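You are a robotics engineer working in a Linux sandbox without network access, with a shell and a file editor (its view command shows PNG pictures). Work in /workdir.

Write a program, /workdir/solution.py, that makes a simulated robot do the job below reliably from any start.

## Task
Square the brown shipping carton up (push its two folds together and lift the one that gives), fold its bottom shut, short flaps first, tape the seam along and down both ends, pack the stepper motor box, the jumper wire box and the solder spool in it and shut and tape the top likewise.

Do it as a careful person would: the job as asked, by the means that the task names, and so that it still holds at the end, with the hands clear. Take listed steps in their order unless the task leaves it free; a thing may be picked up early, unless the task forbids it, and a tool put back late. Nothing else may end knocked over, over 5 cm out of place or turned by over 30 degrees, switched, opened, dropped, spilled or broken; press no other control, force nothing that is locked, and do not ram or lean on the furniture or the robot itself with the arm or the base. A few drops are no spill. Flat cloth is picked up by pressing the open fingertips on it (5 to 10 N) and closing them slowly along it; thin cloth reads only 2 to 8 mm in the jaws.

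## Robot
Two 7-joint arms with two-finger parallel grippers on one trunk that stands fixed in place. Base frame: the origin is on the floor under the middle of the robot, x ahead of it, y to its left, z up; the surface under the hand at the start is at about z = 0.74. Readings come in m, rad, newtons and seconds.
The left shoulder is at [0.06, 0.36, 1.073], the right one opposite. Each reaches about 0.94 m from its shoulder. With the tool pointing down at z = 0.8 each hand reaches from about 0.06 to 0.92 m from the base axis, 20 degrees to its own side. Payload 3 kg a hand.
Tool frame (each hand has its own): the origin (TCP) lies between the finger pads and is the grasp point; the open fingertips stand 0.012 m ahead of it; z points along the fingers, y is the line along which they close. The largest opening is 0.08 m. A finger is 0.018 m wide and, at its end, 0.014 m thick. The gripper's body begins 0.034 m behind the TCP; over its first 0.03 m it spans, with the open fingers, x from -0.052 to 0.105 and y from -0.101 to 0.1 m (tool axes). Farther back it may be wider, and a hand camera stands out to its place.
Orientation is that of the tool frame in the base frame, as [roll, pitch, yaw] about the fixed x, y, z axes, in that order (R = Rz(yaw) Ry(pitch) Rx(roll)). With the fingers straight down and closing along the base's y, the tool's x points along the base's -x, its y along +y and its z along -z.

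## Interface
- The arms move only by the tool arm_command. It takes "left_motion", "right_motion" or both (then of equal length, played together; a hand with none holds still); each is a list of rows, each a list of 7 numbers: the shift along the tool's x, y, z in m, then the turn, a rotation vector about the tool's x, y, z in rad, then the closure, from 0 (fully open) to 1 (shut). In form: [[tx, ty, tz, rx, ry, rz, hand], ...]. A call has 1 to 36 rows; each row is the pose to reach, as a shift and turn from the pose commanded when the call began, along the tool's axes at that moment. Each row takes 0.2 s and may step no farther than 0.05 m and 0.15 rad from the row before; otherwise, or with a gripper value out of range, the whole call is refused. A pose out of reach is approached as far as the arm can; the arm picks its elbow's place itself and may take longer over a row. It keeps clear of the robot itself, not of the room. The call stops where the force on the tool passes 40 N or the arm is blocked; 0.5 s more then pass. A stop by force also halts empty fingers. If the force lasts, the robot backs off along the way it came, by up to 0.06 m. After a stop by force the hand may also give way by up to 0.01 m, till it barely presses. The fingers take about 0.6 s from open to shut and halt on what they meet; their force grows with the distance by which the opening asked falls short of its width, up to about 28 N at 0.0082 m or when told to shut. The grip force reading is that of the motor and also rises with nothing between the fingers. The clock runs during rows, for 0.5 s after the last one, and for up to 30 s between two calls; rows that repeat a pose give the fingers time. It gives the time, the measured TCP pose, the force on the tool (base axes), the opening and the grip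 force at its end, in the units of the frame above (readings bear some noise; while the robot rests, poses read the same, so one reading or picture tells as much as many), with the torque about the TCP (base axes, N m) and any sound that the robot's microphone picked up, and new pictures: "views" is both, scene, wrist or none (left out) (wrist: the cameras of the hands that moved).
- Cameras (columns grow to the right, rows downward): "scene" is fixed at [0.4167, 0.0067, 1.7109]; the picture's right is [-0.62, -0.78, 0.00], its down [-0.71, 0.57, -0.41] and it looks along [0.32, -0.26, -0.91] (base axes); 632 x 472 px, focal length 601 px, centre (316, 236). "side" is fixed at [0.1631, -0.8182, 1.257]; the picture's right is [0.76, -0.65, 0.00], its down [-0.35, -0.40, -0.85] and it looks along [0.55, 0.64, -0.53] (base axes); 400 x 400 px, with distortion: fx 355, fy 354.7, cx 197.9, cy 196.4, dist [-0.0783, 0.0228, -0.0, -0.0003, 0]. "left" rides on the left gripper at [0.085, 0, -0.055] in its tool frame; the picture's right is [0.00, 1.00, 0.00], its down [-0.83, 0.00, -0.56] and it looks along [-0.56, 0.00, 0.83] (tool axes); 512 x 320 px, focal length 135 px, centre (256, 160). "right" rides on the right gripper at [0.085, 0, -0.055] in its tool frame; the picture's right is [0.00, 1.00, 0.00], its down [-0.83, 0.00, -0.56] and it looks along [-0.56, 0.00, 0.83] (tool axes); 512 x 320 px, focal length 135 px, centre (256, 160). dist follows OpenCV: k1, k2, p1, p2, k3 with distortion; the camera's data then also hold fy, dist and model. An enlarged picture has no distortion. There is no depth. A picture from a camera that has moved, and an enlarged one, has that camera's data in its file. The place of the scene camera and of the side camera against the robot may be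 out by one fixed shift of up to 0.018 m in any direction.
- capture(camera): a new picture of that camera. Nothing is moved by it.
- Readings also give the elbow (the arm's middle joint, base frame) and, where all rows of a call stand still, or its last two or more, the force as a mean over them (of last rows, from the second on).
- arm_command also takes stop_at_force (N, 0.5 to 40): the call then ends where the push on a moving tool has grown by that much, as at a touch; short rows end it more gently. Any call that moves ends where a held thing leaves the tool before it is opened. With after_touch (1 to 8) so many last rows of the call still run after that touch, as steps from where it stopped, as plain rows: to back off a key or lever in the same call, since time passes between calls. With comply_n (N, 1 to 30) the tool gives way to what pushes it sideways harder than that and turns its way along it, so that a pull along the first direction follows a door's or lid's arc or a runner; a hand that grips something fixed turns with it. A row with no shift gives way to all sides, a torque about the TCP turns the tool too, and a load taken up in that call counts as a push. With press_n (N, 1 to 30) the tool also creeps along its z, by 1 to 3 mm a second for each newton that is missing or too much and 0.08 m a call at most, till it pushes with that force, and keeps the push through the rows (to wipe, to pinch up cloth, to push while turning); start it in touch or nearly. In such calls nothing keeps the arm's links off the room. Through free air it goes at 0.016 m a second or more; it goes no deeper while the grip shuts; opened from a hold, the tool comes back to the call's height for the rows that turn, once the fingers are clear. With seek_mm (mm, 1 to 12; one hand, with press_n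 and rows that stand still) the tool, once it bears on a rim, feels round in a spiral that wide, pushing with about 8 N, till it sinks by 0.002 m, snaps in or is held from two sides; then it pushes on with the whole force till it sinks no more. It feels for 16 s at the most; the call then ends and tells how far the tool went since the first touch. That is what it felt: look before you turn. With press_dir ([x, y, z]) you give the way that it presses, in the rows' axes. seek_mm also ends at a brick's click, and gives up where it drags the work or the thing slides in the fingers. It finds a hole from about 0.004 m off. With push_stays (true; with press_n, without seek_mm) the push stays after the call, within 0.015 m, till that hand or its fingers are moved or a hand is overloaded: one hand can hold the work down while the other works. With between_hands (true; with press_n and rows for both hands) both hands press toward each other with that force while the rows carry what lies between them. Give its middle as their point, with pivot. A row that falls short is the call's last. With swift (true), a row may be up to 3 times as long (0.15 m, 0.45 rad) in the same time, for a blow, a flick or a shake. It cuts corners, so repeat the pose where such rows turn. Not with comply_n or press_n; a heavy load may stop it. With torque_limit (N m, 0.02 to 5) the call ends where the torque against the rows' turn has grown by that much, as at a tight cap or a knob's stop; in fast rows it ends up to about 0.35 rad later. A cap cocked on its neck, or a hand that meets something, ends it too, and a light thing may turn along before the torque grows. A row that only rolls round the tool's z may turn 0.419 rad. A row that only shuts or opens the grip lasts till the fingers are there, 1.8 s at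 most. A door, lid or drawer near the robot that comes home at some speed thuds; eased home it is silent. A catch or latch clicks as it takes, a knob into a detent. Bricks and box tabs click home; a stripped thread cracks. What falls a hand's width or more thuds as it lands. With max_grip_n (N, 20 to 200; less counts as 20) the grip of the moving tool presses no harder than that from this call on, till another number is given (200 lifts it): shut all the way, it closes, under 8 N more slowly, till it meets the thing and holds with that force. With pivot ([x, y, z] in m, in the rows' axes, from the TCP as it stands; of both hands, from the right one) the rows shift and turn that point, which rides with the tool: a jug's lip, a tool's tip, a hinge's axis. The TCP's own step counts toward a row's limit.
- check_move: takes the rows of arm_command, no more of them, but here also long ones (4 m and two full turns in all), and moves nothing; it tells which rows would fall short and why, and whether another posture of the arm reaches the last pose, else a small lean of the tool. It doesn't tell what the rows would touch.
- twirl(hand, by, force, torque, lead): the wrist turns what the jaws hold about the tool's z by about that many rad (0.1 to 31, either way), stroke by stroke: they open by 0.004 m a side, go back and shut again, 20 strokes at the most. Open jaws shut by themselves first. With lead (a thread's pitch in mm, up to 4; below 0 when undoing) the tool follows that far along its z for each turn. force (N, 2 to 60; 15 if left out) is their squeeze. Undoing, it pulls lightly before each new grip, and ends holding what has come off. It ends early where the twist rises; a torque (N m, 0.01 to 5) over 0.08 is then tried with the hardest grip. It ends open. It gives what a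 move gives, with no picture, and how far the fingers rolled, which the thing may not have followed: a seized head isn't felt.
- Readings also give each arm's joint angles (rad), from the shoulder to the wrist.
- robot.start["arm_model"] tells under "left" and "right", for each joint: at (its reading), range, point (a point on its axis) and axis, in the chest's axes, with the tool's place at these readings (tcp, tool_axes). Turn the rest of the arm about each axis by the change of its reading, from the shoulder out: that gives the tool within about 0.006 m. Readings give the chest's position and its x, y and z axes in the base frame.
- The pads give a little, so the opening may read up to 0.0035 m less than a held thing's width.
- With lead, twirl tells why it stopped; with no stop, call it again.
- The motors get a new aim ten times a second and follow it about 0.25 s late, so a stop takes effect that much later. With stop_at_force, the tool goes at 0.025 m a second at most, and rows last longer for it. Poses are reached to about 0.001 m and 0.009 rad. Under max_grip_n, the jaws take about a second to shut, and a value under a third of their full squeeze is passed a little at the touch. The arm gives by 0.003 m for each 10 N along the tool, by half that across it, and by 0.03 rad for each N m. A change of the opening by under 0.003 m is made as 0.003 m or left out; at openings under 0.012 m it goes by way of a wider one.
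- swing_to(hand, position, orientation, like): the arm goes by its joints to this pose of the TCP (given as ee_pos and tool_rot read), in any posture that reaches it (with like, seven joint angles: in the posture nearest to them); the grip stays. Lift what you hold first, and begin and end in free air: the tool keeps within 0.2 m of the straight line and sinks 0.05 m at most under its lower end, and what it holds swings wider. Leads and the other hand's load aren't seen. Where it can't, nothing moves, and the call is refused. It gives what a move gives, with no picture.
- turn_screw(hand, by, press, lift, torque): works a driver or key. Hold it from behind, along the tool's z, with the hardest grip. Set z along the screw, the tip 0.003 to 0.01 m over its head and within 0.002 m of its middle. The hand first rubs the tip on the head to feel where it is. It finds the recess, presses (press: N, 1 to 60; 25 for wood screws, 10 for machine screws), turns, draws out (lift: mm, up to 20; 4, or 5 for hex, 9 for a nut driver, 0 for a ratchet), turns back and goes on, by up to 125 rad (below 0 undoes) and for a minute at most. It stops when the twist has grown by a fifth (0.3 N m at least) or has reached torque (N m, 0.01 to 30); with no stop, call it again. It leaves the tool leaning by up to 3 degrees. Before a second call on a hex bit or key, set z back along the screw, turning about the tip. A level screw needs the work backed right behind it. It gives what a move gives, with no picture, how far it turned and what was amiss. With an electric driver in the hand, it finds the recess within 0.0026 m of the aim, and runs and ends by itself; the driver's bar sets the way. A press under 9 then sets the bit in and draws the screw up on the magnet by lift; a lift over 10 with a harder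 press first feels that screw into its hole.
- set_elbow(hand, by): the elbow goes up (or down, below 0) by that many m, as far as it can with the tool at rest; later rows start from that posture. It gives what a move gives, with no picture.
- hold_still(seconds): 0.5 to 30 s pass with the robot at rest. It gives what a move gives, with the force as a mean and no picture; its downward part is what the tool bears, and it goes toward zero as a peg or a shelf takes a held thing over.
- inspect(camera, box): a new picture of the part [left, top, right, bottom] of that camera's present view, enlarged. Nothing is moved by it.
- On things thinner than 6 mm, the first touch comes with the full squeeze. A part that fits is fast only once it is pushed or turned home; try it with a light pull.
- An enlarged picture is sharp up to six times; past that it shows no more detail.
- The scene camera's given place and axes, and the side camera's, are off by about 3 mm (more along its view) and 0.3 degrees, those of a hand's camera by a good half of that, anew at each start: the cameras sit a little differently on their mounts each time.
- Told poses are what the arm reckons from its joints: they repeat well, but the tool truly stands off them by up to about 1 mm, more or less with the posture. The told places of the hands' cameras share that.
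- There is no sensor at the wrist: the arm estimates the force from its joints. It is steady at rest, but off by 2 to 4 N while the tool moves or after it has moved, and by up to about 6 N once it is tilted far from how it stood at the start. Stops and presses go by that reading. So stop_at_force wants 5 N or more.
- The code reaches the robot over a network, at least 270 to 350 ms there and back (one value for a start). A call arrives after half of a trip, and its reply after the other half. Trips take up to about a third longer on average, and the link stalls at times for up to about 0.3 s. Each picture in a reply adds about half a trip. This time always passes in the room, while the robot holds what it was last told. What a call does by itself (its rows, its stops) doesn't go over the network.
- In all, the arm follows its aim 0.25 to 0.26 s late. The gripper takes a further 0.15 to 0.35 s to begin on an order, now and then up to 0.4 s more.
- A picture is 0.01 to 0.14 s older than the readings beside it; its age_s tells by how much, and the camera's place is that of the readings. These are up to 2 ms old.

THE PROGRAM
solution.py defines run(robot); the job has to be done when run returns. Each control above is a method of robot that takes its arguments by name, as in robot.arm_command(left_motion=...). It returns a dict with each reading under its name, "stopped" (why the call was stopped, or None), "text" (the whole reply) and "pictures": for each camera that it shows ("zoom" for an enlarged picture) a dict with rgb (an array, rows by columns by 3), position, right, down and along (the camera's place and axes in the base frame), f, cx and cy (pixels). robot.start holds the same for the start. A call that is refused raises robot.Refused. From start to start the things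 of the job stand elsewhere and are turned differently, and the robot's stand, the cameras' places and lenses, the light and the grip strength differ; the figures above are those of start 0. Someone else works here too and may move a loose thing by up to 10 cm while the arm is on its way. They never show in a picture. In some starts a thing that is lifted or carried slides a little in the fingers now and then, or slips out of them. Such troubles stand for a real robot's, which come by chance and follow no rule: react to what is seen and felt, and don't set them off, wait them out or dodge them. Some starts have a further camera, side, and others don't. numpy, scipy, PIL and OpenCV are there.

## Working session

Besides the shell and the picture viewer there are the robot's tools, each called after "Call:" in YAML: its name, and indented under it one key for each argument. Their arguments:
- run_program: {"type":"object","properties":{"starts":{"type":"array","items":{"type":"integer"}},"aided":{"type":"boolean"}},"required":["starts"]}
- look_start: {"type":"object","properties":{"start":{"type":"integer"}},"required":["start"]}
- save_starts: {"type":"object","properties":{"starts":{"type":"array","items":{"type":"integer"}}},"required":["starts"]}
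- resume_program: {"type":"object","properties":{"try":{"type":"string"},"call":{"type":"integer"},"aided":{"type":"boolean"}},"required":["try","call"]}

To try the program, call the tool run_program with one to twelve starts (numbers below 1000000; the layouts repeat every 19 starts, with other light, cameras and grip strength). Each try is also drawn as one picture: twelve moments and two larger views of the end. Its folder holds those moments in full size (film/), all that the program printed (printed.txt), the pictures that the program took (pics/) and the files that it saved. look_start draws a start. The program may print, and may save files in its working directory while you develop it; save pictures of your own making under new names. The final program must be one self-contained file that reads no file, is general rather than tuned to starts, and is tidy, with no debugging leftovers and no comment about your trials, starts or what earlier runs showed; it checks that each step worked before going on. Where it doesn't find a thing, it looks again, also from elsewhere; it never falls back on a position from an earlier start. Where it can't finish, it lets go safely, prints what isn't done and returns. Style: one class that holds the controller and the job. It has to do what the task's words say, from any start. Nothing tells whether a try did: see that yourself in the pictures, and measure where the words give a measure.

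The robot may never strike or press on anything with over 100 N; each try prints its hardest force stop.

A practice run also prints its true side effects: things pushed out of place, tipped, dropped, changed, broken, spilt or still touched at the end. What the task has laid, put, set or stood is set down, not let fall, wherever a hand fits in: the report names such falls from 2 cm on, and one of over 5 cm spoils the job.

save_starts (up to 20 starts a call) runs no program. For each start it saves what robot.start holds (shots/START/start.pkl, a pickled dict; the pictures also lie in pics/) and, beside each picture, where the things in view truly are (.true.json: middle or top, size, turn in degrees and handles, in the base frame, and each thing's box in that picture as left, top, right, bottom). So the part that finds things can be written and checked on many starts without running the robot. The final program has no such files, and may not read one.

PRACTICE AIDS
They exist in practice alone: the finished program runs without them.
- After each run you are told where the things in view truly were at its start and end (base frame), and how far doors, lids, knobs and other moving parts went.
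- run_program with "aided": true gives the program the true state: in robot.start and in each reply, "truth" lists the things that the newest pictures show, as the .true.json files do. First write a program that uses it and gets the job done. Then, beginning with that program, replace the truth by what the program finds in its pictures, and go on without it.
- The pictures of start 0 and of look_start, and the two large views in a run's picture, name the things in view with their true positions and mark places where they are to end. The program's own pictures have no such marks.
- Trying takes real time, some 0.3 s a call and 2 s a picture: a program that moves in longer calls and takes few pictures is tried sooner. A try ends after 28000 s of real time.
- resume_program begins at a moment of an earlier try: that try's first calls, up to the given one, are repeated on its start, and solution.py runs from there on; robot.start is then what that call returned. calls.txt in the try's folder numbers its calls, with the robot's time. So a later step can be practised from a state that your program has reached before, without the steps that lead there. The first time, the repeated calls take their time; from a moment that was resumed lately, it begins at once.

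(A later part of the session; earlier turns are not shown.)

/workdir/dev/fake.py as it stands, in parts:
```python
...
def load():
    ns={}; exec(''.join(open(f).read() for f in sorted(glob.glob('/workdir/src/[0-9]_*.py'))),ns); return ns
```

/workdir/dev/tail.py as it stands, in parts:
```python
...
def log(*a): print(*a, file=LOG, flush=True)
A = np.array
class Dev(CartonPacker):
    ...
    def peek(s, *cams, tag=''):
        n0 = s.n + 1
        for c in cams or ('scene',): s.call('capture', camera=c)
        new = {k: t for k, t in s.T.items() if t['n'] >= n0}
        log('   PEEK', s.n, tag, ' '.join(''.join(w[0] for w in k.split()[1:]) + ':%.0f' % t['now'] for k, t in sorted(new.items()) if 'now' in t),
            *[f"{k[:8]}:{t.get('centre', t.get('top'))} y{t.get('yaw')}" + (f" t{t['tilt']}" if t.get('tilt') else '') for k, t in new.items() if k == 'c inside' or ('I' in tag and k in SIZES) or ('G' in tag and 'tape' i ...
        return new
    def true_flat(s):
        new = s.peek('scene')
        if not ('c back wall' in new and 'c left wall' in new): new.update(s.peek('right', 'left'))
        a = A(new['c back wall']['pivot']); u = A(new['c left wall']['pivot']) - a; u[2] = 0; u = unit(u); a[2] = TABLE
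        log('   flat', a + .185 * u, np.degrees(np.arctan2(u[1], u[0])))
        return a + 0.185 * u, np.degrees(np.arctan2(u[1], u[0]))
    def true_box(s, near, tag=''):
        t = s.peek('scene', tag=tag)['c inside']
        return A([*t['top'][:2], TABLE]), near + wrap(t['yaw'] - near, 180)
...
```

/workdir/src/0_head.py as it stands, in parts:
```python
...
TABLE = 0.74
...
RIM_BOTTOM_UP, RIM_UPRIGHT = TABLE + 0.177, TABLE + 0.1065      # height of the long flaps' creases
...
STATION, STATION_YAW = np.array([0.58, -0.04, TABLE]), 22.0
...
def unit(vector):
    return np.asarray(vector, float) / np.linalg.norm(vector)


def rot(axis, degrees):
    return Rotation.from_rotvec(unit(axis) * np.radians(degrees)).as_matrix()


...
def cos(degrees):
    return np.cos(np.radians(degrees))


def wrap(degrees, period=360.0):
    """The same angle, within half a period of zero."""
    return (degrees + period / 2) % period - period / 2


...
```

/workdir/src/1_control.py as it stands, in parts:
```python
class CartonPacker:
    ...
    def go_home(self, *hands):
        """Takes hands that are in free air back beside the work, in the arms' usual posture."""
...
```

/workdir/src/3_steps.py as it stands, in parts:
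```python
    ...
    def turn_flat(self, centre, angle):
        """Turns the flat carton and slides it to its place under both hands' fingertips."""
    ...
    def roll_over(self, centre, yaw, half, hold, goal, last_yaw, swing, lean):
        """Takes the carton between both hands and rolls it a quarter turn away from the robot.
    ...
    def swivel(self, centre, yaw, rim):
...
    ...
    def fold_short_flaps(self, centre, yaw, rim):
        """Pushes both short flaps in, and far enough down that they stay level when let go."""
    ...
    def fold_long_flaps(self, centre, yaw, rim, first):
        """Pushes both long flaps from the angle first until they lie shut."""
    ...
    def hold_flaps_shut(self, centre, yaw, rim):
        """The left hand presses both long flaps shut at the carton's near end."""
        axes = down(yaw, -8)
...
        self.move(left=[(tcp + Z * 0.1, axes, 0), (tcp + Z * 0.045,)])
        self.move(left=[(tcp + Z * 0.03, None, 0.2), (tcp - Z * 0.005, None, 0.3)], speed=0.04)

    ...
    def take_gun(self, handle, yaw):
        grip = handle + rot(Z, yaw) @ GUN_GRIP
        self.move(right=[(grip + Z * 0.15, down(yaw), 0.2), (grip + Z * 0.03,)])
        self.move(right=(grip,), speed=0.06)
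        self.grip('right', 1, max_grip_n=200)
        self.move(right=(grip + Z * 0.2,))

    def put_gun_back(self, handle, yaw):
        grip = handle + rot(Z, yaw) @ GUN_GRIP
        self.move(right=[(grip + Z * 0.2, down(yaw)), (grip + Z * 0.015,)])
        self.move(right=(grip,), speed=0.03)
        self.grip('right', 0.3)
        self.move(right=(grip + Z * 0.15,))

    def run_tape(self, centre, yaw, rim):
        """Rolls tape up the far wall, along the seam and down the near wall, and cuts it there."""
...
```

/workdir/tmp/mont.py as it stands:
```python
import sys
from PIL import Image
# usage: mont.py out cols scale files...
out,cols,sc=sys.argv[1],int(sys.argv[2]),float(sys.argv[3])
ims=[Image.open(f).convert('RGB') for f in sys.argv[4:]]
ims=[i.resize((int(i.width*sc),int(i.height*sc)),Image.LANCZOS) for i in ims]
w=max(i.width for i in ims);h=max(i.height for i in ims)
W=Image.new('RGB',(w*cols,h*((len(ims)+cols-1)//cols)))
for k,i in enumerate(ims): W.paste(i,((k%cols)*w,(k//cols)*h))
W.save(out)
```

```bash
cd /workdir && cat src/3_steps.py && cat dev/tail.py dev/x3.py dev/build.sh dev/last.sh
```

```text
    # ------------------------------------------------------------------ the flat carton

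    def drag_flat(self, centre, goal):
        """Slides the flat carton to the goal under the right hand's open fingertips."""
        press, end = centre + Z * 0.019, goal + Z * 0.019
        self.move(right=[(press + Z * 0.15, down(0), 0), (press + Z * 0.04,), (press + Z * 0.012, None, None, 0.07)])
        self.move(right=(press,), speed=0.015)
        self.move(right=[(np.array([press[0], (press[1] + end[1]) / 2, press[2]]),), (end,), (end + Z * 0.12,)], speed=0.12)

    def turn_flat(self, centre, angle):
        """Turns the flat carton and slides it to its place under both hands' fingertips."""
        turn = np.clip(wrap(90 - angle), -80, 80)

        def hands(part, height):
            middle = centre + (FLAT_PLACE - centre) * part + Z * height
            line = turn * (part - 0.5)
            return [(middle + rot(Z, line) @ Y * side * 0.1, down(line - side * 90), 0.7) for side in SIDES.values()]

        self.move_both([hands(0, 0.15), hands(0, 0.06)] + paced(0.07, hands(0, 0.031)))
        self.move_both([hands(0, 0.0195)], speed=0.015)
        self.move_both([hands(part, 0.0195) for part in np.linspace(0, 1, 2 + int(abs(turn) / 7))], speed=0.1)
        self.move_both([hands(1, 0.15)])

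    def square_up(self, centre, angle):
        """Pushes the two folds together, lifts the right one and bends the creases past square."""
        u = rot(Z, angle) @ X
        across = np.cross(Z, u)
        fixed = centre + u * FLAT_LENGTH / 2
        crease = fixed - u * 0.22
        upright = frame(-Z, u), frame(-Z, -u)

        def beside(clear, height):
            return [(centre + side * u * (FLAT_LENGTH / 2 + clear) + Z * height, axes, 0.3)
                    for side, axes in zip(SIDES.values(), upright)]

        def hands(wall, push=0.0):
            give = u * push / 2400
            tilt = rot(across, np.interp(wall, [20, 45], [0, 22]))
            room = max(0, 0.019 - 0.068 * cos(wall) / sin(wall)) + max(0, wall - 112) * 0.0012
            stop = fixed + u * (0.018 + room) - give + Z * 0.003 + tilt @ (Z * TIP - u * FINGER_WIDTH / 2)
            lean = rot(across, np.interp(wall, [55, 105], [0, 35]))
            fold = crease - u * (0.15 * cos(wall) + CARD * sin(wall)) + give + Z * (CARD + WIDTH * sin(wall))
            depth = np.interp(wall, [30, 80], [0.005, 0.017])
            return (stop, tilt @ upright[0]), (fold + lean @ (Z * (TIP - depth) - u * FINGER_WIDTH / 2), lean @ upright[1])

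        self.move_both([beside(0.025, 0.15), beside(0.025, 0.04)])
        self.move_both([beside(0.025, 0.015), beside(0.007, 0.015)], speed=0.05)
        self.move_both([hands(2, 28)], speed=0.02)
        self.move_both([hands(wall, 28) for wall in range(3, 12)], speed=0.04)
        self.move_both([hands(wall, max(2, 28 * (12 / wall) ** 1.6)) for wall in range(12, 61, 2)], speed=0.05)
        self.move_both([hands(wall) for wall in (*range(63, 114, 3), *range(114, 135, 2))], speed=0.08)
        self.call('hold_still', seconds=2)
        self.move(right=[(hands(wall)[1][0] + Z * 0.0006 * (134 - wall),) for wall in range(134, 85, -4)], speed=0.1)
        self.move(left=self.shifted('left', u * 0.04 + Z * 0.2) + (upright[0],),
                  right=self.shifted('right', Z * 0.04 - u * 0.09) + (upright[1],))

    # ------------------------------------------------------------------ turning the carton

    def roll_over(self, centre, yaw, half, hold, goal, last_yaw, swing, lean):
        """Takes the carton between both hands and rolls it a quarter turn away from the robot.

        half is half its size between the hands, hold the point pressed as seen from its centre,
        goal where that centre is set down and swing the height that it needs on the way.
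        """
        def hands(middle, turn, roll, clear):
            axes = rot(Z, turn) @ rot(Y, roll)
            poses = []
            for side in SIDES.values():
                tool = frame(-side * Y * cos(lean) + X * sin(lean), -X)
                tcp = touching(hold + side * Y * (half + clear), side * Y, tool, 0.55)
                poses.append((middle + axes @ tcp, axes @ tool, 0.55))
            return poses

        high = [np.r_[point[:2], TABLE + swing] for point in (centre, goal)]
        self.move_both([hands(centre + Z * 0.1, yaw, 0, 0.06), hands(centre, yaw, 0, 0.025)])
        self.move_both([hands(centre, yaw, 0, -0.004)], speed=0.04)
        self.move_both([hands(high[0], yaw, 0, -0.004)], speed=0.1)
        self.move_both([hands(high[0] + (high[1] - high[0]) * part, yaw + (last_yaw - yaw) * part, 90 * part, -0.004)
                        for part in np.linspace(0, 1, 14)[1:]] + [hands(goal + Z * 0.012, last_yaw, 90, -0.004)], speed=0.15)
        self.move_both([hands(goal, last_yaw, 90, -0.004), hands(goal, last_yaw, 90, 0.006)], speed=0.03)
        self.move_both([hands(goal, last_yaw, 90, 0.04), hands(goal + Z * 0.1, last_yaw, 90, 0.07)])

    def swivel(self, centre, yaw, rim):
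        """Pinches a long flap and slides the carton round to the station."""
        def pinch(part, height, closure):
            turn = yaw + (STATION_YAW - yaw) * part
            middle = centre + (STATION - centre) * part
            return middle - rot(Z, turn) @ Y * WIDTH / 2 + Z * (rim - TABLE + height), down(turn), closure

        self.move(right=[pinch(0, 0.14, 0.4), pinch(0, 0.058, 0.4)])
        self.grip('right', 1, max_grip_n=20)
        self.move(right=[pinch(part, 0.059, 1) for part in np.linspace(0, 1, 14)])
        self.grip('right', 0.6)
        self.move(right=pinch(1, 0.14, 0.6))

    # ------------------------------------------------------------------ flaps

    def fold_short_flaps(self, centre, yaw, rim):
        """Pushes both short flaps in, and far enough down that they stay level when let go."""
        axes = rot(Z, yaw)

        def hands(inward, height):
            poses = []
            for side, turn in ((1, -128), (-1, 52)):
                tool = down(yaw + turn, -self.LEAN)
                tips = np.array([side * (LENGTH / 2 - inward), -side * 0.012, rim - TABLE - CARD + height])
                poses.append((centre + axes @ tips - tool @ Z * TIP, tool, 1))
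            return poses

        self.move_both([hands(-0.04, 0.11), hands(-0.04, 0.05)])
        self.move_both([hands(-0.02, 0.05), hands(0.01, 0.045), hands(0.036, 0.035), hands(0.039, 0)], speed=0.06)
        self.move_both([hands(0.039, -0.022), hands(0.034, -0.031), hands(0.028, -0.035)], speed=0.03)
        self.move_both([hands(0.039, -0.02), hands(0.036, 0.02), hands(0.02, 0.12)], speed=0.15)

    def on_long_flaps(self, centre, yaw, rim, angle, reach, tool, face, push=0.0, closure=0.0):
        """Both hands on the outer (face 1) or inner (face -1) faces of the long flaps."""
        axes = rot(Z, yaw)
        poses = []
        for side in SIDES.values():
            along = Z * cos(angle) - side * Y * sin(angle)
            normal = face * (side * Y * cos(angle) + Z * sin(angle))
            point = side * Y * WIDTH / 2 + Z * (rim - TABLE) + along * reach + normal * (CARD / 2 - push / STIFFNESS)
            poses.append((centre + axes @ touching(point, normal, tool(side), closure), axes @ tool(side), closure))
        return poses

    def spread_long_flaps(self, centre, yaw, rim):
        """Bends both long flaps outwards, so that a hand fits into the carton."""
        def hands(angle, reach=0.06, push=0.0):
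            return self.on_long_flaps(centre, yaw, rim, angle, reach, lambda side: down(-side * 90, -20), -1, push)

        self.move_both([hands(7, 0.14), hands(13, 0.058)])
        self.move_both([hands(angle, 0.056, 5) for angle in range(0, -111, -10)], speed=0.08)
        self.move_both([hands(-70), hands(-35), hands(-25, 0.14)], speed=0.15)

    def fold_long_flaps(self, centre, yaw, rim, first):
        """Pushes both long flaps from the angle first until they lie shut."""
        def hands(angle, push=0.0):
            pitch = np.interp(angle, [60, 90], [60, 55])
            reach = np.interp(angle, [0, 30, 60, 90], [0.06, 0.055, 0.045, 0.04])
            return self.on_long_flaps(centre, yaw, rim, angle, reach, lambda side: down(side * 90, pitch), 1, push)

        self.move_both([[(p + Z * 0.1, axes, closure) for p, axes, closure in hands(first, -130)], hands(first, -70)])
        self.move_both([hands(angle, 3) for angle in range(first, 31, 10)], speed=0.07)
        self.move_both([hands(angle, 8) for angle in range(40, 91, 10)], speed=0.06)
        self.move_both([hands(90, -130), [(p + Z * 0.1,) for p, _, _ in hands(10, -130)]], speed=0.15)

    def hold_flaps_shut(self, centre, yaw, rim):
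        """The left hand presses both long flaps shut at the carton's near end."""
        axes = down(yaw, -8)
        tcp = touching(centre + rot(Z, yaw) @ X * -0.09 + Z * (rim - TABLE + CARD / 2), Z, axes, 0)
        self.move(left=[(tcp + Z * 0.1, axes, 0), (tcp + Z * 0.045,)])
        self.move(left=[(tcp + Z * 0.03, None, 0.2), (tcp - Z * 0.005, None, 0.3)], speed=0.04)

    # ------------------------------------------------------------------ tape

    def take_gun(self, handle, yaw):
        grip = handle + rot(Z, yaw) @ GUN_GRIP
        self.move(right=[(grip + Z * 0.15, down(yaw), 0.2), (grip + Z * 0.03,)])
        self.move(right=(grip,), speed=0.06)
        self.grip('right', 1, max_grip_n=200)
        self.move(right=(grip + Z * 0.2,))

    def put_gun_back(self, handle, yaw):
        grip = handle + rot(Z, yaw) @ GUN_GRIP
        self.move(right=[(grip + Z * 0.2, down(yaw)), (grip + Z * 0.015,)])
        self.move(right=(grip,), speed=0.03)
        self.grip('right', 0.3)
        self.move(right=(grip + Z * 0.15,))

    def run_tape(self, centre, yaw, rim):
        """Rolls tape up the far wall, along the seam and down the near wall, and cuts it there."""
        axes = rot(Z, yaw)
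        top = centre + Z * (rim - TABLE + CARD / 2)
        end, radius = (LENGTH + CARD) / 2, ROLLER_RADIUS

        def gun(along, height, tilt, aside=0.0):
            held = axes @ np.column_stack([-Z, X, -Y]) @ rot(Z, tilt)
            return top + axes @ np.array([along, aside, height]) + held @ (GUN_GRIP - GUN_ROLLER), held @ down(0)

        self.move(right=[gun(0, 0.05, 0, -0.25), gun(end + 0.03, 0.03, 0), gun(end + 0.025, -TAPE_TAIL, 0)])
        self.move(right=[gun(end + 0.002, -TAPE_TAIL, 0), gun(end + 0.002, -0.005, 0)], speed=0.03)
        self.move(right=[gun(end + 0.004 * cos(arc), 0.009 * sin(arc), arc / 9) for arc in range(15, 91, 15)]
                  + [gun(end - 0.03, 0.009, 10)], speed=0.04, turn=0.5)
        steady = axes @ down(-90, -35)
        edge = touching(top + axes @ np.array([0.02, WIDTH / 2 - 0.015, 0]), Z, steady, 0)
        self.move(left=[self.shifted('left', Z * 0.04 - axes @ X * 0.02), (top + axes @ np.array([-0.1, 0.14, 0.08]),),
                        (edge + axes @ Y * 0.06 + Z * 0.05, steady, 0), (edge + Z * 0.012,)])
        self.move(left=(edge - Z * 0.006,), speed=0.03)
        self.move(right=[gun(0.03, 0.007, 25), gun(0.04 - end, 0.007, 35), gun(-end, 0.008, 40)], speed=0.07)
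        self.move(right=[gun(-end - (radius - 0.002) * sin(arc), 0.009 * cos(arc), 40 + arc / 5)
                         for arc in range(15, 91, 15)]
                  + [gun(-end - radius + 0.007, -0.008, 58), gun(-end - radius + 0.007, -TAPE_TAIL, 58)], speed=0.03, turn=0.4)
        self.move(right=gun(-end - radius + 0.004, -TAPE_TAIL, 36), turn=0.3)
        self.move(right=[gun(-end - 0.04, -TAPE_TAIL, 36), gun(-end - 0.04, 0.03, 30), gun(0, 0.05, 0, -0.25)],
                  left=[(edge + Z * 0.02,), (edge + axes @ Y * 0.06 + Z * 0.1,)])

    # ------------------------------------------------------------------ the things to pack

    def take_item(self, name, place, yaw, lean, offset=0.0):
        """Grips a thing by its top, offset towards the camera's side, and lifts it."""
        axes = down(yaw, lean)
        height = SIZES[name][2]
        tcp = place + down(yaw) @ X * offset + Z * (height - 0.002)
        self.move(left=[(tcp + Z * 0.12, axes, 0), (tcp + Z * 0.03,)])
        self.move(left=(tcp,), speed=0.06)
        self.grip('left', 1, max_grip_n=20)
        self.move(left=(tcp + Z * 0.07,))

    def lower_into(self, name, centre, yaw, across, floor, lean):
        axes = down(yaw - 90, lean)
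        tcp = centre + rot(Z, yaw) @ Y * across + Z * (floor + SIZES[name][2] - 0.002)
        above = np.r_[tcp[:2], TABLE + 0.24]
        self.move(left=[(np.r_[self.aim['left'][0][:2], above[2]],), (above, axes), (tcp + Z * 0.06,)])
        self.move(left=(tcp,), speed=0.025, stop_at_force=7, may_stop=True)
        self.grip('left', 0.1)
        self.move(left=(above,), speed=0.15)

    LEAN = 10


# ======================= development harness =======================
import sys, pickle, traceback
np.set_printoptions(precision=4, suppress=True, linewidth=200)
LOG = open('log.txt', 'w')
def log(*a): print(*a, file=LOG, flush=True)
A = np.array
class Dev(CartonPacker):
    def __init__(s, robot):
        s.T = {}; s.n = RESUME.get('n', 0); s.states = {}; s.pend = None
        super().__init__(robot)
        s.__dict__.update(pickle.loads(RESUME['state']) if RESUME else {})
        s.note(robot.start)
    def note(s, o):
        for t in o.get('truth', []) or []: s.T[t['name'].replace('brown shipping carton', 'c')] = dict(t, n=s.n)
    def save(s):
        s.states[s.n] = pickle.dumps({k: v for k, v in s.__dict__.items() if k not in ('robot', 'reading', 'T', 'n', 'states', 'pend')})
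        if s.pend:
            tag, hs, o = s.pend; s.pend = None
            extra = [l[:120] for l in o['text'].split('\n') if l and not l.startswith(('time_s', 'left_', 'right_', 'chest', 'left joints', 'right joints', 'stops so far'))]
            out = f"#{s.n} t{o['time_s']:.0f} {tag}"
            for h in hs:
                e = np.round((s.pose(h)[0] - s.aim[h][0]) * 1000).astype(int); q = A(o[h + '_joint angles'])
                lo, hi = A(s.robot.start.get('arm_model', LIM)[h]['range']).T if False else LIM
                m = np.minimum(q - lo, hi - q)
                out += f" |{h[0]} e{e.tolist()} F{np.round(o[h + '_force']).astype(int).tolist()}" + (f" gap{o[h + '_finger_gap'] * 1000:.1f}" if o[h + '_grasp_force'] > 5 else '') + (f" LIM q{np.round(q, 2).tolist()}" if m.min() < .15 else '')
            log(out.replace(', ', ','), *extra)
    def call(s, control, **k):
        s.save(); s.n += 1
        try: o = super().call(control, **k)
        except Exception as e:
            log('#', s.n, 'REFUSED', control, str(e)[:300]); raise
        if o.get('pictures'): s.note(o)
        if control in ('arm_command', 'swing_to'):
            tag = [f.name for f in traceback.extract_stack() if f.name not in ('call', 'move', 'move_both', 'move_hand', 'swing', 'grip', '<listcomp>', '<lambda>')][-1]
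            s.pend = (tag[:12], [h for h in SIDES if h + '_motion' in k or k.get('hand') == h], o)
        return o
    def finish(s):
        s.save(); pickle.dump(s.states, open('states.pkl', 'wb'))
    def peek(s, *cams, tag=''):
        n0 = s.n + 1
        for c in cams or ('scene',): s.call('capture', camera=c)
        new = {k: t for k, t in s.T.items() if t['n'] >= n0}
        log('   PEEK', s.n, tag, ' '.join(''.join(w[0] for w in k.split()[1:]) + ':%.0f' % t['now'] for k, t in sorted(new.items()) if 'now' in t),
            *[f"{k[:8]}:{t.get('centre', t.get('top'))} y{t.get('yaw')}" + (f" t{t['tilt']}" if t.get('tilt') else '') for k, t in new.items() if k == 'c inside' or ('I' in tag and k in SIZES) or ('G' in tag and 'tape' in k)])
        return new
    def true_flat(s):
        new = s.peek('scene')
        if not ('c back wall' in new and 'c left wall' in new): new.update(s.peek('right', 'left'))
        a = A(new['c back wall']['pivot']); u = A(new['c left wall']['pivot']) - a; u[2] = 0; u = unit(u); a[2] = TABLE
        log('   flat', a + .185 * u, np.degrees(np.arctan2(u[1], u[0])))
        return a + 0.185 * u, np.degrees(np.arctan2(u[1], u[0]))
    def true_box(s, near, tag=''):
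        t = s.peek('scene', tag=tag)['c inside']
        return A([*t['top'][:2], TABLE]), near + wrap(t['yaw'] - near, 180)
    def zoom(s, cam, p, size):
        if cam in SIDES or not hasattr(s, 'cam_' + cam):
            c = s.call('capture', camera=cam)['pictures'][cam]; setattr(s, 'cam_' + cam, dict(c, rgb=np.zeros(c['rgb'].shape[:2] + (0,))))
        c = getattr(s, 'cam_' + cam)
        d = A(p) - c['position']; z = d @ c['along']; u = c['cx'] + c['f'] * (d @ c['right']) / z; v = c['cy'] + c['f'] * (d @ c['down']) / z; r = c['f'] * size / z / 2
        H, W = c['rgb'].shape[:2]
        return s.call('inspect', camera=cam, box=[int(max(0, u - r)), int(max(0, v - r)), int(min(W, u + r)), int(min(H, v + r))])
LIM = A([[-2.86, -1.73, -2.86, 0.1, -2.86, -0.58, -3.65], [2.86, 1.73, 2.86, 3.04, 2.86, 3.12, 2.08]])
def run(robot):
    b = Dev(robot)
    try: main(b)
    except Exception: log(traceback.format_exc()[-900:])
    finally: b.finish()
def main(b):
    c,a=b.true_flat(); b.turn_flat(c,a+50); b.go_home()
    c,a=b.true_flat(); b.turn_flat(c,a); b.go_home()
    c,a=b.true_flat(); b.square_up(c,a); b.go_home()
    c,a=b.true_box(90); 
    b.roll_over(c+Z*.0785,a-90,.113,Z*.042,STATION+Z*.126,0,.165,0); b.go_home()
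    c,a=b.true_box(90); b.swivel(c,a,RIM_BOTTOM_UP); b.go_home('right')
    c,a=b.true_box(STATION_YAW); b.fold_short_flaps(c,a,RIM_BOTTOM_UP); b.go_home()
    c,a=b.true_box(STATION_YAW); b.fold_long_flaps(c,a,RIM_BOTTOM_UP,0); b.go_home()
    c,a=b.true_box(STATION_YAW); b.hold_flaps_shut(c,a,RIM_BOTTOM_UP); b.peek('side')
    H=A([.6,-.601,.769]); b.take_gun(H,2); b.run_tape(c,a,RIM_BOTTOM_UP); b.put_gun_back(H,2); b.go_home()
    b.peek('scene','side',tag='G')
#!/bin/bash
# build.sh exp.py [try call] : dev build of solution.py
cd /workdir
python3 - "$@" <<'P'
import sys,glob,pickle
s=''.join(open(f).read() for f in sorted(glob.glob('src/[0-9]_*.py')))
R={}
if len(sys.argv)>2:
    st=pickle.load(open(glob.glob(f'runs/{sys.argv[2]}*/states.pkl')[0],'rb')); n=int(sys.argv[3]); R={'n':n,'state':st[n]}
s+=f'\n\nRESUME={R!r}\n'+open('dev/tail.py').read()+open(sys.argv[1]).read()
open('solution.py','w').write(s); compile(s,'s','exec')
P
#!/bin/bash
# last.sh [cols scale pattern]  : print log of the last run and build a montage
cd /workdir; rm -f tmp/g.png; d=$(ls -d runs/* | tail -1); echo $d; cut -c1-${W:-220} $d/log.txt; tail -1 $d/calls.txt
[ -n "$1" ] && python3 tmp/mont.py tmp/g.png $1 $2 $(ls $d/pics/*.png | grep -v /000_ | grep -E "$3")
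exit 0
```

```bash
cd /workdir && W=250 dev/last.sh | grep -v go_home; python3 - <<'P'
import pickle,json,glob
import numpy as np
for s in (0,2,5):
    for f in sorted(glob.glob(f'shots/{s}/pics/*scene.true.json')):
        d=json.load(open(f))
        for t in d['things']:
            if 'carton' in t['name'] and ('wall' in t['name'] or 'inside' in t['name']): print(s,{k:v for k,v in t.items() if k!='box'})
P
```

```text
runs/034_start2
   PEEK 25  bbf:0 btf:0 bw:178 fbf:0 lbf:0 lw:2 rbf:-0 rw:2 c inside:[0.522, -0.01, 0.818] y-94.0
   flat [ 0.5616 -0.0874  0.74  ] 86.08175113593265
#26 t47 turn_flat |l e[0,0,0] F[0,0,0] |r e[0,0,-1] F[2,0,0]
#27 t49 turn_flat |l e[0,0,3] F[-2,3,8] |r e[1,0,5] F[0,-1,10]
#28 t51 turn_flat |l e[0,0,4] F[-1,1,6] |r e[2,-1,5] F[6,-3,9]
#29 t53 turn_flat |l e[-1,0,0] F[-1,0,-1] |r e[0,0,0] F[1,0,1]
   PEEK 33  bbf:0 btf:0 bw:178 fbf:0 lbf:0 rbf:-0 rw:2 c inside:[0.588, -0.002, 0.818] y-139.0
   PEEK 35  bbf:0 btf:0 bw:178 fbf:0 lbf:0 rbf:-0 rw:2 c inside:[0.588, -0.002, 0.818] y-139.0
Traceback (most recent call last):
  File "solution.py", line 476, in run
    try: main(b)
         ~~~~^^^
  File "solution.py", line 481, in main
  File "solution.py", line 460, in true_flat
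    a = A(new['c back wall']['pivot']); u = A(new['c left wall']['pivot']) - a; u[2] = 0; u = unit(u); a[2] = TABLE
                                              ~~~^^^^^^^^^^^^^^^
KeyError: 'c left wall'

35 60.3 s capture
0 {'name': 'brown shipping carton inside', 'top': [0.626, -0.296, 0.818], 'size': [0.208, 0.138], 'yaw': -155.0}
0 {'name': 'brown shipping carton back wall', 'centre': [0.508, -0.399, 0.751], 'moves': 'turns', 'axis': [-0.42, 0.91, 0.0], 'pivot': [0.408, -0.445, 0.749], 'now': 178.0, 'shut_open': [90.0, 0.0]}
0 {'name': 'brown shipping carton right wall', 'centre': [0.476, -0.414, 0.744], 'moves': 'turns', 'axis': [-0.42, 0.91, 0.0], 'pivot': [0.544, -0.382, 0.743], 'now': 2.0, 'shut_open': [90.0, 0.0]}
0 {'name': 'brown shipping carton left wall', 'centre': [0.676, -0.322, 0.748], 'moves': 'turns', 'axis': [-0.42, 0.91, 0.0], 'pivot': [0.608, -0.353, 0.749], 'now': 2.0, 'shut_open': [90.0, 0.0]}
2 {'name': 'brown shipping carton inside', 'top': [0.518, -0.081, 0.818], 'size': [0.208, 0.138], 'yaw': -93.0}
2 {'name': 'brown shipping carton back wall', 'centre': [0.553, -0.233, 0.751], 'moves': 'turns', 'axis': [-1.0, 0.06, 0.0], 'pivot': [0.547, -0.343, 0.749], 'now': 178.0, 'shut_open': [90.0, 0.0]}
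2 {'name': 'brown shipping carton right wall', 'centre': [0.551, -0.269, 0.744], 'moves': 'turns', 'axis': [-1.0, 0.06, 0.0], 'pivot': [0.556, -0.193, 0.743], 'now': 2.0, 'shut_open': [90.0, 0.0]}
2 {'name': 'brown shipping carton left wall', 'centre': [0.564, -0.049, 0.748], 'moves': 'turns', 'axis': [-1.0, 0.06, 0.0], 'pivot': [0.56, -0.124, 0.749], 'now': 2.0, 'shut_open': [90.0, 0.0]}
5 {'name': 'brown shipping carton inside', 'top': [0.559, -0.215, 0.818], 'size': [0.208, 0.138], 'yaw': -156.0}
5 {'name': 'brown shipping carton back wall', 'centre': [0.44, -0.316, 0.751], 'moves': 'turns', 'axis': [-0.41, 0.91, 0.0], 'pivot': [0.339, -0.361, 0.749], 'now': 178.0, 'shut_open': [90.0, 0.0]}
5 {'name': 'brown shipping carton left wall', 'centre': [0.609, -0.241, 0.748], 'moves': 'turns', 'axis': [-0.41, 0.91, 0.0], 'pivot': [0.54, -0.272, 0.749], 'now': 2.0, 'shut_open': [90.0, 0.0]}
```

```bash
cd /workdir && python3 - <<'P'
s=open('dev/tail.py').read()
old=s[s.index("        if not ('c back wall' in new and 'c left wall' in new)"):s.index("        log('   flat'")]
s=s.replace(old,"""        if 'c back wall' not in new: new.update(s.peek('right', 'left'))
        a = A(new['c back wall']['pivot']); u = unit(np.cross(A(new['c back wall']['axis']) * [1, 1, 0], Z)); a[2] = TABLE
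""")
open('dev/tail.py','w').write(s)
s=open('dev/x3.py').read()
s=s.replace("    c,a=b.true_flat(); b.turn_flat(c,a+50); b.go_home()\n","")
open('dev/x4.py','w').write(s)
P
dev/build.sh dev/x4.py 034 33 && cat dev/x4.py
```

```text
def main(b):
    c,a=b.true_flat(); b.turn_flat(c,a); b.go_home()
    c,a=b.true_flat(); b.square_up(c,a); b.go_home()
    c,a=b.true_box(90); 
    b.roll_over(c+Z*.0785,a-90,.113,Z*.042,STATION+Z*.126,0,.165,0); b.go_home()
    c,a=b.true_box(90); b.swivel(c,a,RIM_BOTTOM_UP); b.go_home('right')
    c,a=b.true_box(STATION_YAW); b.fold_short_flaps(c,a,RIM_BOTTOM_UP); b.go_home()
    c,a=b.true_box(STATION_YAW); b.fold_long_flaps(c,a,RIM_BOTTOM_UP,0); b.go_home()
    c,a=b.true_box(STATION_YAW); b.hold_flaps_shut(c,a,RIM_BOTTOM_UP); b.peek('side')
    H=A([.6,-.601,.769]); b.take_gun(H,2); b.run_tape(c,a,RIM_BOTTOM_UP); b.put_gun_back(H,2); b.go_home()
    b.peek('scene','side',tag='G')
```

Call:
resume_program:
  try: "034_start2"
  call: 33
  aided: true

```text
start 2: the program ran to its end; ended at 181 s after 49 calls; force stops 0; side effects: none; picture: runs/035_start2/film.png
truly, at the start (base frame, m): brown shipping carton middle [0.562, -0.084, 0.742], turned -93.0 degrees; stepper motor box middle [0.848, -0.01, 0.764], turned 120.0 degrees; brown shipping carton inside top [0.518, -0.081, 0.818], turned -93.0 degrees; jumper wire box middle [0.636, 0.107, 0.755], turned 81.0 degrees; solder spool middle [0.813, 0.095, 0.755], turned 72.0 degrees; brown shipping carton back wall middle [0.553, -0.233, 0.751], turned to 178.0 degrees (shut 90.0, open 0.0); brown shipping carton right wall middle [0.551, -0.269, 0.744], turned to 2.0 degrees (shut 90.0, open 0.0); brown shipping carton back top flap middle [0.642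, -0.238, 0.751], turned to 0.0 degrees (shut 90.0, open 0.0); brown shipping carton back bottom flap middle [0.465, -0.228, 0.751], turned to 0.0 degrees (shut 90.0, open 0.0); brown shipping carton right bottom flap middle [0.467, -0.264, 0.744], turned to -0.0 degrees (shut 90.0, open 0.0); purple resistor block middle [0.712, 0.418, 0.765], turned -90.0 degrees; brown shipping carton front top flap middle [0.651, -0.089, 0.742], turned to 0.0 degrees (shut 90.0, open 0.0); brown shipping carton left wall middle [0.564, -0.049, 0.748], turned to 2.0 degrees (shut 90.0, open 0.0); brown shipping carton front bottom flap middle [0.473, -0.079, 0.742], turned to 0.0 degrees (shut 90.0, open 0.0); brown shipping carton left top flap middle [0.649, -0.053, 0.748], turned to 0.0 degrees (shut 90.0, open 0.0); blue resistor block middle [0.782, 0.418, 0.765], turned -90.0 degrees
truly, at the end (base frame, m): stepper motor box middle [0.848, -0.01, 0.764], turned 120.0 degrees; brown shipping carton inside top [0.598, 0.015, 0.818], turned -88.0 degrees; jumper wire box middle [0.8, 0.21, 0.755], turned -20.0 degrees; solder spool middle [0.813, 0.095, 0.755], turned 72.0 degrees; brown shipping carton back wall middle [0.645, -0.057, 0.876], turned to 119.6 degrees (shut 90.0, open 0.0); brown shipping carton back bottom flap middle [0.556, -0.06, 0.876], turned to 0.0 degrees (shut 90.0, open 0.0); brown shipping carton back top flap middle [0.734, -0.053, 0.876], turned to 0.4 degrees (shut 90.0, open 0.0); brown shipping carton right wall middle [0.648, -0.131, 0.808], turned to 60.4 degrees (shut 90.0, open 0.0); brown shipping carton right bottom flap middle [0.563, -0.134, 0.808], turned to 1.4 degrees (shut 90.0, open 0.0); brown shipping carton left bottom flap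 middle [0.555, 0.088, 0.809], turned to 1.4 degrees (shut 90.0, open 0.0); brown shipping carton right top flap middle [0.733, -0.127, 0.808], turned to 1.4 degrees (shut 90.0, open 0.0); brown shipping carton left wall middle [0.639, 0.092, 0.81], turned to 60.4 degrees (shut 90.0, open 0.0); brown shipping carton left top flap middle [0.724, 0.096, 0.81], turned to -0.5 degrees (shut 90.0, open 0.0); brown shipping carton front bottom flap middle [0.554, 0.014, 0.742], turned to 0.2 degrees (shut 90.0, open 0.0); brown shipping carton front top flap middle [0.731, 0.021, 0.743], turned to 1.2 degrees (shut 90.0, open 0.0)
truly, parts that move: brown shipping carton back wall turns from 90 (shut) to 0 (open) degrees: 178 at the start, 48.8 to 178 on the way, 119.6 at the end; brown shipping carton right wall turns from 90 (shut) to 0 (open) degrees: 2 at the start, 2 to 131.2 on the way, 60.4 at the end; brown shipping carton back top flap turns from 90 (shut) to 0 (open) degrees: 0 at the start, 0 to 0.4 on the way, 0.4 at the end; brown shipping carton back bottom flap turns from 90 (shut) to 0 (open) degrees: 0 at the start, 0 to 0 on the way, 0 at the end; brown shipping carton right bottom flap turns from 90 (shut) to 0 (open) degrees: -0 at the start, -0 to 2.4 on the way, 1.4 at the end; brown shipping carton front top flap turns from 90 (shut) to 0 (open) degrees: 0 at the start, 0 to 1.2 on the way, 1.2 at the end; brown shipping carton left wall turns from 90 (shut) to 0 (open) degrees: 2 at the start, 2 to 131.2 on the way, 60.4 at the end; brown shipping carton front bottom flap turns from 90 (shut) to 0 (open) degrees: 0 at the start, 0 to 0.2 on the way, 0.2 at the end
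```

```bash
cd /workdir && W=250 dev/last.sh | grep -v go_home; tail -5 runs/035_start2/calls.txt
```

```text
runs/035_start2
   PEEK 34  bbf:0 btf:0 bw:178 fbf:0 lbf:0 rbf:-0 rtf:-0 rw:2 c inside:[0.588, -0.002, 0.818] y-139.0
   flat [ 0.5606 -0.0848  0.74  ] 40.539151741483444
#35 t65 turn_flat |l e[0,0,-1] F[0,-1,0] |r e[0,0,-1] F[1,1,0]
#36 t66 turn_flat |l e[1,0,4] F[-4,1,6] |r e[0,0,5] F[-3,-2,14]
#37 t69 turn_flat |l e[1,0,4] F[1,4,7] |r e[1,0,5] F[-2,-3,12]
#38 t71 turn_flat |l e[0,0,-1] F[-1,0,-1] |r e[0,0,0] F[2,0,1]
   PEEK 42  bbf:0 btf:0 bw:178 fbf:-0 lbf:0 ltf:0 lw:2 rbf:-0 rtf:-0 rw:2 c inside:[0.515, -0.011, 0.818] y-90.0
   flat [ 0.56  -0.086  0.74 ] 90.0
#43 t81 square_up |l e[0,-1,0] F[0,0,0] |r e[0,1,0] F[2,0,-1]
#44 t83 square_up |l e[0,2,0] F[-1,6,1] |r e[0,-1,0] F[2,-3,0]
#45 t85 square_up |l e[1,11,0] F[-2,27,5] |r e[0,-11,0] F[2,-24,2]
#46 t87 square_up |l e[1,12,0] F[-2,27,4] |r e[1,-11,0] F[1,-26,3]
#47 t93 square_up |l e[0,2,-1] F[-1,3,-2] |r e[0,-2,1] F[3,-4,3]
#48 t100 square_up |l e[0,0,-1] F[-1,1,-3] |r e[0,0,1] F[2,-2,3]
#50 t106 square_up |r e[0,0,0] F[3,0,1]
#51 t108 square_up |l e[1,1,0] F[0,0,-1] |r e[0,1,0] F[1,1,0]
   PEEK 55  bbf:0 btf:0 bw:99 fbf:0 lbf:0 ltf:0 lw:81 rbf:-0 rtf:-0 rw:81 c inside:[0.515, 0.013, 0.818] y-90.0
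#56 t121 roll_over |l e[0,0,0] F[-2,0,0] |r e[0,0,0] F[0,0,0]
#57 t122 roll_over |l e[1,6,0] F[-2,12,2] |r e[1,-4,1] F[0,-10,3]
#58 t124 roll_over |l e[1,5,-1] F[-2,9,-2] |r e[1,-5,-1] F[1,-10,-2]
#59 t128 roll_over |l e[1,5,0] F[-1,9,0] |r e[0,-5,0] F[0,-9,1]
#60 t129 roll_over |l e[0,-1,0] F[-2,0,0] |r e[0,0,0] F[1,0,-1]
#61 t132 roll_over |l e[0,0,0] F[-2,-2,0] |r e[0,0,0] F[0,-1,-1]
   PEEK 65  bbf:0 btf:0 bw:109 fbf:0 lbf:1 ltf:-0 lw:71 rbf:2 rtf:1 rw:71 c inside:[0.598, 0.001, 0.818] y-87.0
#66 t144 swivel |r e[0,0,0] F[2,1,2]
#67 t146 swivel |r e[0,0,0] F[3,0,1] gap0.0
#68 t150 swivel |r e[0,0,0] F[1,0,0] gap0.0
#69 t151 swivel |r e[0,0,0] F[2,1,0]
#70 t153 swivel |r e[0,0,1] F[2,-1,0]
   PEEK 73  bbf:0 btf:0 bw:109 fbf:0 lbf:1 ltf:-0 lw:71 rbf:2 rtf:1 rw:71 c inside:[0.598, 0.001, 0.818] y-87.0
#74 t161 fold_short_f |l e[0,0,1] F[0,0,0] gap0.0 |r e[0,0,0] F[3,1,0]
#75 t164 fold_short_f |l e[0,0,0] F[1,0,0] gap0.0 |r e[0,-1,0] F[1,1,1]
#76 t167 fold_short_f |l e[0,0,-1] F[-1,-2,0] gap0.0 |r e[0,0,1] F[4,1,2]
#77 t169 fold_short_f |l e[1,0,0] F[0,-1,0] gap0.0 |r e[0,0,0] F[2,1,-1]
   PEEK 81  bbf:0 btf:0 bw:120 fbf:0 lbf:1 ltf:-0 lw:60 rbf:1 rtf:1 rw:60 c inside:[0.598, 0.015, 0.818] y-88.0
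un
    try: main(b)
         ~~~~^^^
  File "solution.py", line 486, in main
                                 ~~~~~~~~~~~~~~~~~^^^^^^^^^^^^^^^^^^^^^
  File "solution.py", line 330, in fold_long_flaps
    self.move_both([[(p + Z * 0.1, axes, closure) for p, axes, closure in hands(first, -130)], hands(first, -70)])
    ~~~~~~~~~~~~~~^^^^^^^^^^^^^^^^^^^^^^^^^^^^^^^^^^^^^^^^^^^^^^^^^^^^^^^^^^^^^^^^^^^^^^^^^^^^^^^^^^^^^^^^^^^^^^^^
  File "solution.py", line 155, in move_both
    return self.move([pair[0] for pair in pairs], [pair[1] for pair in pairs], **options)
           ~~~~~~~~~^^^^^^^^^^^^^^^^^^^^^^^^^^^^^^^^^^^^^^^^^^^^^^^^^^^^^^^^^^^^^^^^^^^^^
  File "solution.py", line 151, in move
    raise RuntimeError(f'a move was cut short ({trouble})')
RuntimeError: a move was cut short (a pose is out of reach)

#82 t180 fold_long_fl |l e[0,0,0] F[-1,1,-1] |r e[0,0,0] F[4,1,1] right hand out of reach, approached as far as the arm can: row 15 (row 15: the arm is stretched; short by 0.013 m and 0.
82 180.4 s arm_command
78 173.4 s arm_command
79 174.7 s swing_to
80 175.9 s swing_to
81 176.2 s capture
82 180.4 s arm_command
```

View /workdir/runs/035_start2/film.png

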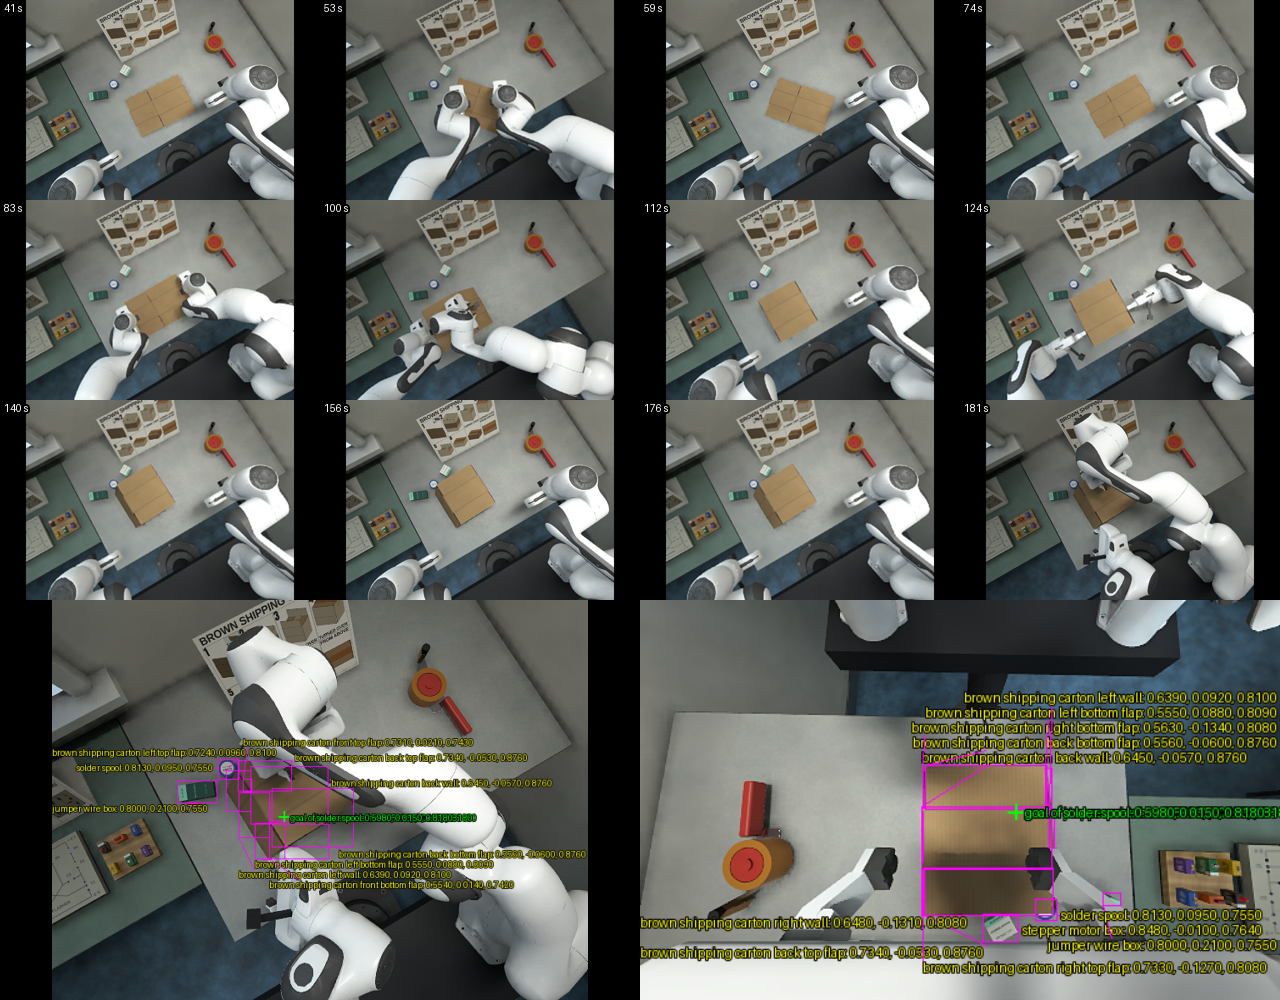

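```bash
cd /workdir && python3 - <<'P'
s=open('dev/tail.py').read()
s=s.replace("""    def zoom(s""","""    def true_side(s):
        new = s.peek('scene'); t = new['c inside']; a = wrap(t['yaw'] + 90, 180)
        c = A([*t['top'][:2], TABLE]) + rot(Z, a) @ A([.045, -.0765 * cos(180 - s.T['c back wall']['now']), 0])
        log('   side', c, a); return c, a
    def zoom(s""")
open('dev/tail.py','w').write(s)
P
cat > dev/x5.py <<'P'
def main(b):
    c,a=b.true_side()
    b.roll_over(c+Z*.0785,a,.113,Z*.042,STATION+Z*.126,0,.165,0); b.go_home()
    c,a=b.true_box(0); assert b.T['c inside']['top'][2]>.89
    b.swivel(c,a,RIM_BOTTOM_UP); b.go_home('right')
    c,a=b.true_box(STATION_YAW); b.fold_short_flaps(c,a,RIM_BOTTOM_UP); b.go_home()
    c,a=b.true_box(STATION_YAW); b.fold_long_flaps(c,a,RIM_BOTTOM_UP,0); b.go_home()
    c,a=b.true_box(STATION_YAW); b.hold_flaps_shut(c,a,RIM_BOTTOM_UP); b.peek('side')
    H=A([.6,-.601,.769]); b.take_gun(H,2); b.run_tape(c,a,RIM_BOTTOM_UP); b.put_gun_back(H,2); b.go_home()
    b.peek('scene','side',tag='G')
P
cat tmp/f1.py; sed -n 1,50p dev/fake.py; dev/build.sh dev/x5.py 035 54
```

```text
import sys; sys.path.insert(0,'/workdir/dev')
from fake import *
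ns=load(); globals().update({k:v for k,v in ns.items() if k[0]!='_'})
for x,y,a in eval(sys.argv[1]):
  print('---',x,y,a); S=ns['STATION']=np.array([x,y,.74]); ns['STATION_YAW']=a
  r=Fake(ns); b=CartonPacker(r)
  def do(tag,f,*a,home=True):
    f(*a)
    if home: b.go_home()
    r.report(tag)
  do('swivel',b.swivel,S,90,RIM_BOTTOM_UP)
  for b.LEAN in(10,): do(f'short{b.LEAN}',b.fold_short_flaps,S,a,RIM_BOTTOM_UP)
  for rim,first in((RIM_BOTTOM_UP,0),(RIM_UPRIGHT,-50)):
    do('long',b.fold_long_flaps,S,a,rim,first)
    do('hold',b.hold_flaps_shut,S,a,rim,home=False)
    H=np.array([.6,-.6,.769]); b.take_gun(H,2); r.reset(); do('tape',b.run_tape,S,a,rim,home=False); b.put_gun_back(H,2); b.go_home(); r.reset()
  do('flip2a',b.roll_over,S+Z*.126,a,.078,Z*0,S+Z*.113,a,.182,15,home=False)
  do('flip2b',b.roll_over,S+Z*.113,a,.078,Z*0.01-X*.03,S+Z*.0535,a,.14,15)
  do('spread',b.spread_long_flaps,S,a,RIM_UPRIGHT)
  b.take_item(JUMPER,np.array([.8,.2,.74]),-110,25);r.reset(); do('in',b.lower_into,JUMPER,S,a,-.02,.005,25)
"""kinematic stand-in for offline reach / clearance checks"""
import sys; sys.path.insert(0,'/workdir/dev')
import numpy as np, glob, warnings; warnings.simplefilter('ignore')
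from scipy.spatial.transform import Rotation as Rot
from kin import Arm
ARM={h:Arm(h) for h in('left','right')}
np.set_printoptions(precision=2,suppress=True,linewidth=200)
SG=np.sign(ARM['right'].fk([0,0,0,2,0,1,0])[3][5][1])
def spheres(h,q):
    t,R,P,A=ARM[h].fk(q); S=[]
    for a in np.linspace(0,1,5): S.append((P[3]*(1-a)+P[5]*a,0.062))
    S.append((P[5]+A[5]*0.075*SG,0.055)); S.append((P[5]+A[5]*0.04*SG,0.055))
    for z in(-.25,-.21,-.16,-.12): S.append((t+R@[0,0,z],0.048))
    for y in(-.075,-.04,0,.04,.075): S.append((t+R@[0,y,-.062],0.028))
    S.append((t+R@[.085,0,-.055],0.022)); S.append((t+R@[-.04,0,-.06],0.015))
    return np.array([s[0] for s in S]),np.array([s[1] for s in S])
class Fake:
    class Refused(Exception): pass
    def __init__(s,ns):
        s.q={};s.aim={}
        for h in ARM:
            s.aim[h]=(ns['HOME'][h],ns['down'](0)); s.q[h]=ARM[h].ik(*s.aim[h],ns['POSTURE'][h])[0]
        s.start=s.reply(); s.reset(); s.time=0
    def reset(s): s.m={h:[9,None,None] for h in ARM}; s.d=9; s.leaf=9; s.low={h:(9,None) for h in ARM}; s.t0=getattr(s,'time',0)
    def report(s,tag):
        print(f"{tag:10s} t{s.time-s.t0:3.0f} gap{s.d:.3f} leaf{s.leaf:.3f}",*[f"| {h[0]} m{s.m[h][0]:.2f} j{s.m[h][1]} low{s.low[h][0]:.3f}"+(f" q{s.m[h][2]}" if s.m[h][0]<0.3 else '') for h in ARM if s.m[h][0]<9]); s.reset()
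    def reply(s):
        o={'text':'','stopped':None}
        for h in ARM: o.update({h+'_ee_pos':s.aim[h][0],h+'_tool_rot':Rot.from_matrix(s.aim[h][1]).as_euler('xyz'),h+'_finger_gap':.05,h+'_force':[0,0,0],h+'_joint angles':s.q[h]})
        return o
    def goto(s,h,p,R,q=None):
        a=ARM[h]; q,e,m=a.ik(p,R,s.q[h] if q is None else q,it=10 if q is None else 60,k=0.05); s.q[h]=q
        m=m if e<2e-3 else -e
        if m<s.m[h][0]: s.m[h]=[m,1+int(np.argmin(np.minimum(q-a.lim[:,0],a.lim[:,1]-q))),q]
        C,r=spheres(h,q); z=(C[:11,2]-r[:11]); s.low[h]=min(s.low[h],(z.min(),0)); s.leaf=min(s.leaf,((0.80+0.5*(np.minimum(C[:,2],1.005)-0.74)-C[:,0])*0.89-r+np.maximum(0,C[:,2]-1.03)).min())
    def arm_command(s,left_motion=None,right_motion=None,**k):
        M={h:m for h,m in(('left',left_motion),('right',right_motion)) if m}
        n=len(next(iter(M.values()))); s.time+=n*.2+.85
        for i in range(n):
            for h,m in M.items():
                p,R=s.aim[h]; P=(p+R@m[i][:3],R@Rot.from_rotvec(m[i][3:6]).as_matrix()); s.goto(h,*P)
                if i==n-1: s.aim[h]=P
            (a,ra),(b,rb)=spheres('left',s.q['left']),spheres('right',s.q['right'])
            s.d=min(s.d,(np.linalg.norm(a[:,None]-b,axis=2)-ra[:,None]-rb).min())
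        return s.reply()
    def swing_to(s,hand,position,orientation,like=None):
        s.aim[hand]=(np.array(position),Rot.from_euler('xyz',orientation).as_matrix()); s.goto(hand,*s.aim[hand],like); s.time+=1.5; return s.reply()
    def hold_still(s,seconds): s.time+=seconds; return s.reply()
def load():
    ns={}; exec(''.join(open(f).read() for f in sorted(glob.glob('/workdir/src/[0-9]_*.py'))),ns); return ns
```

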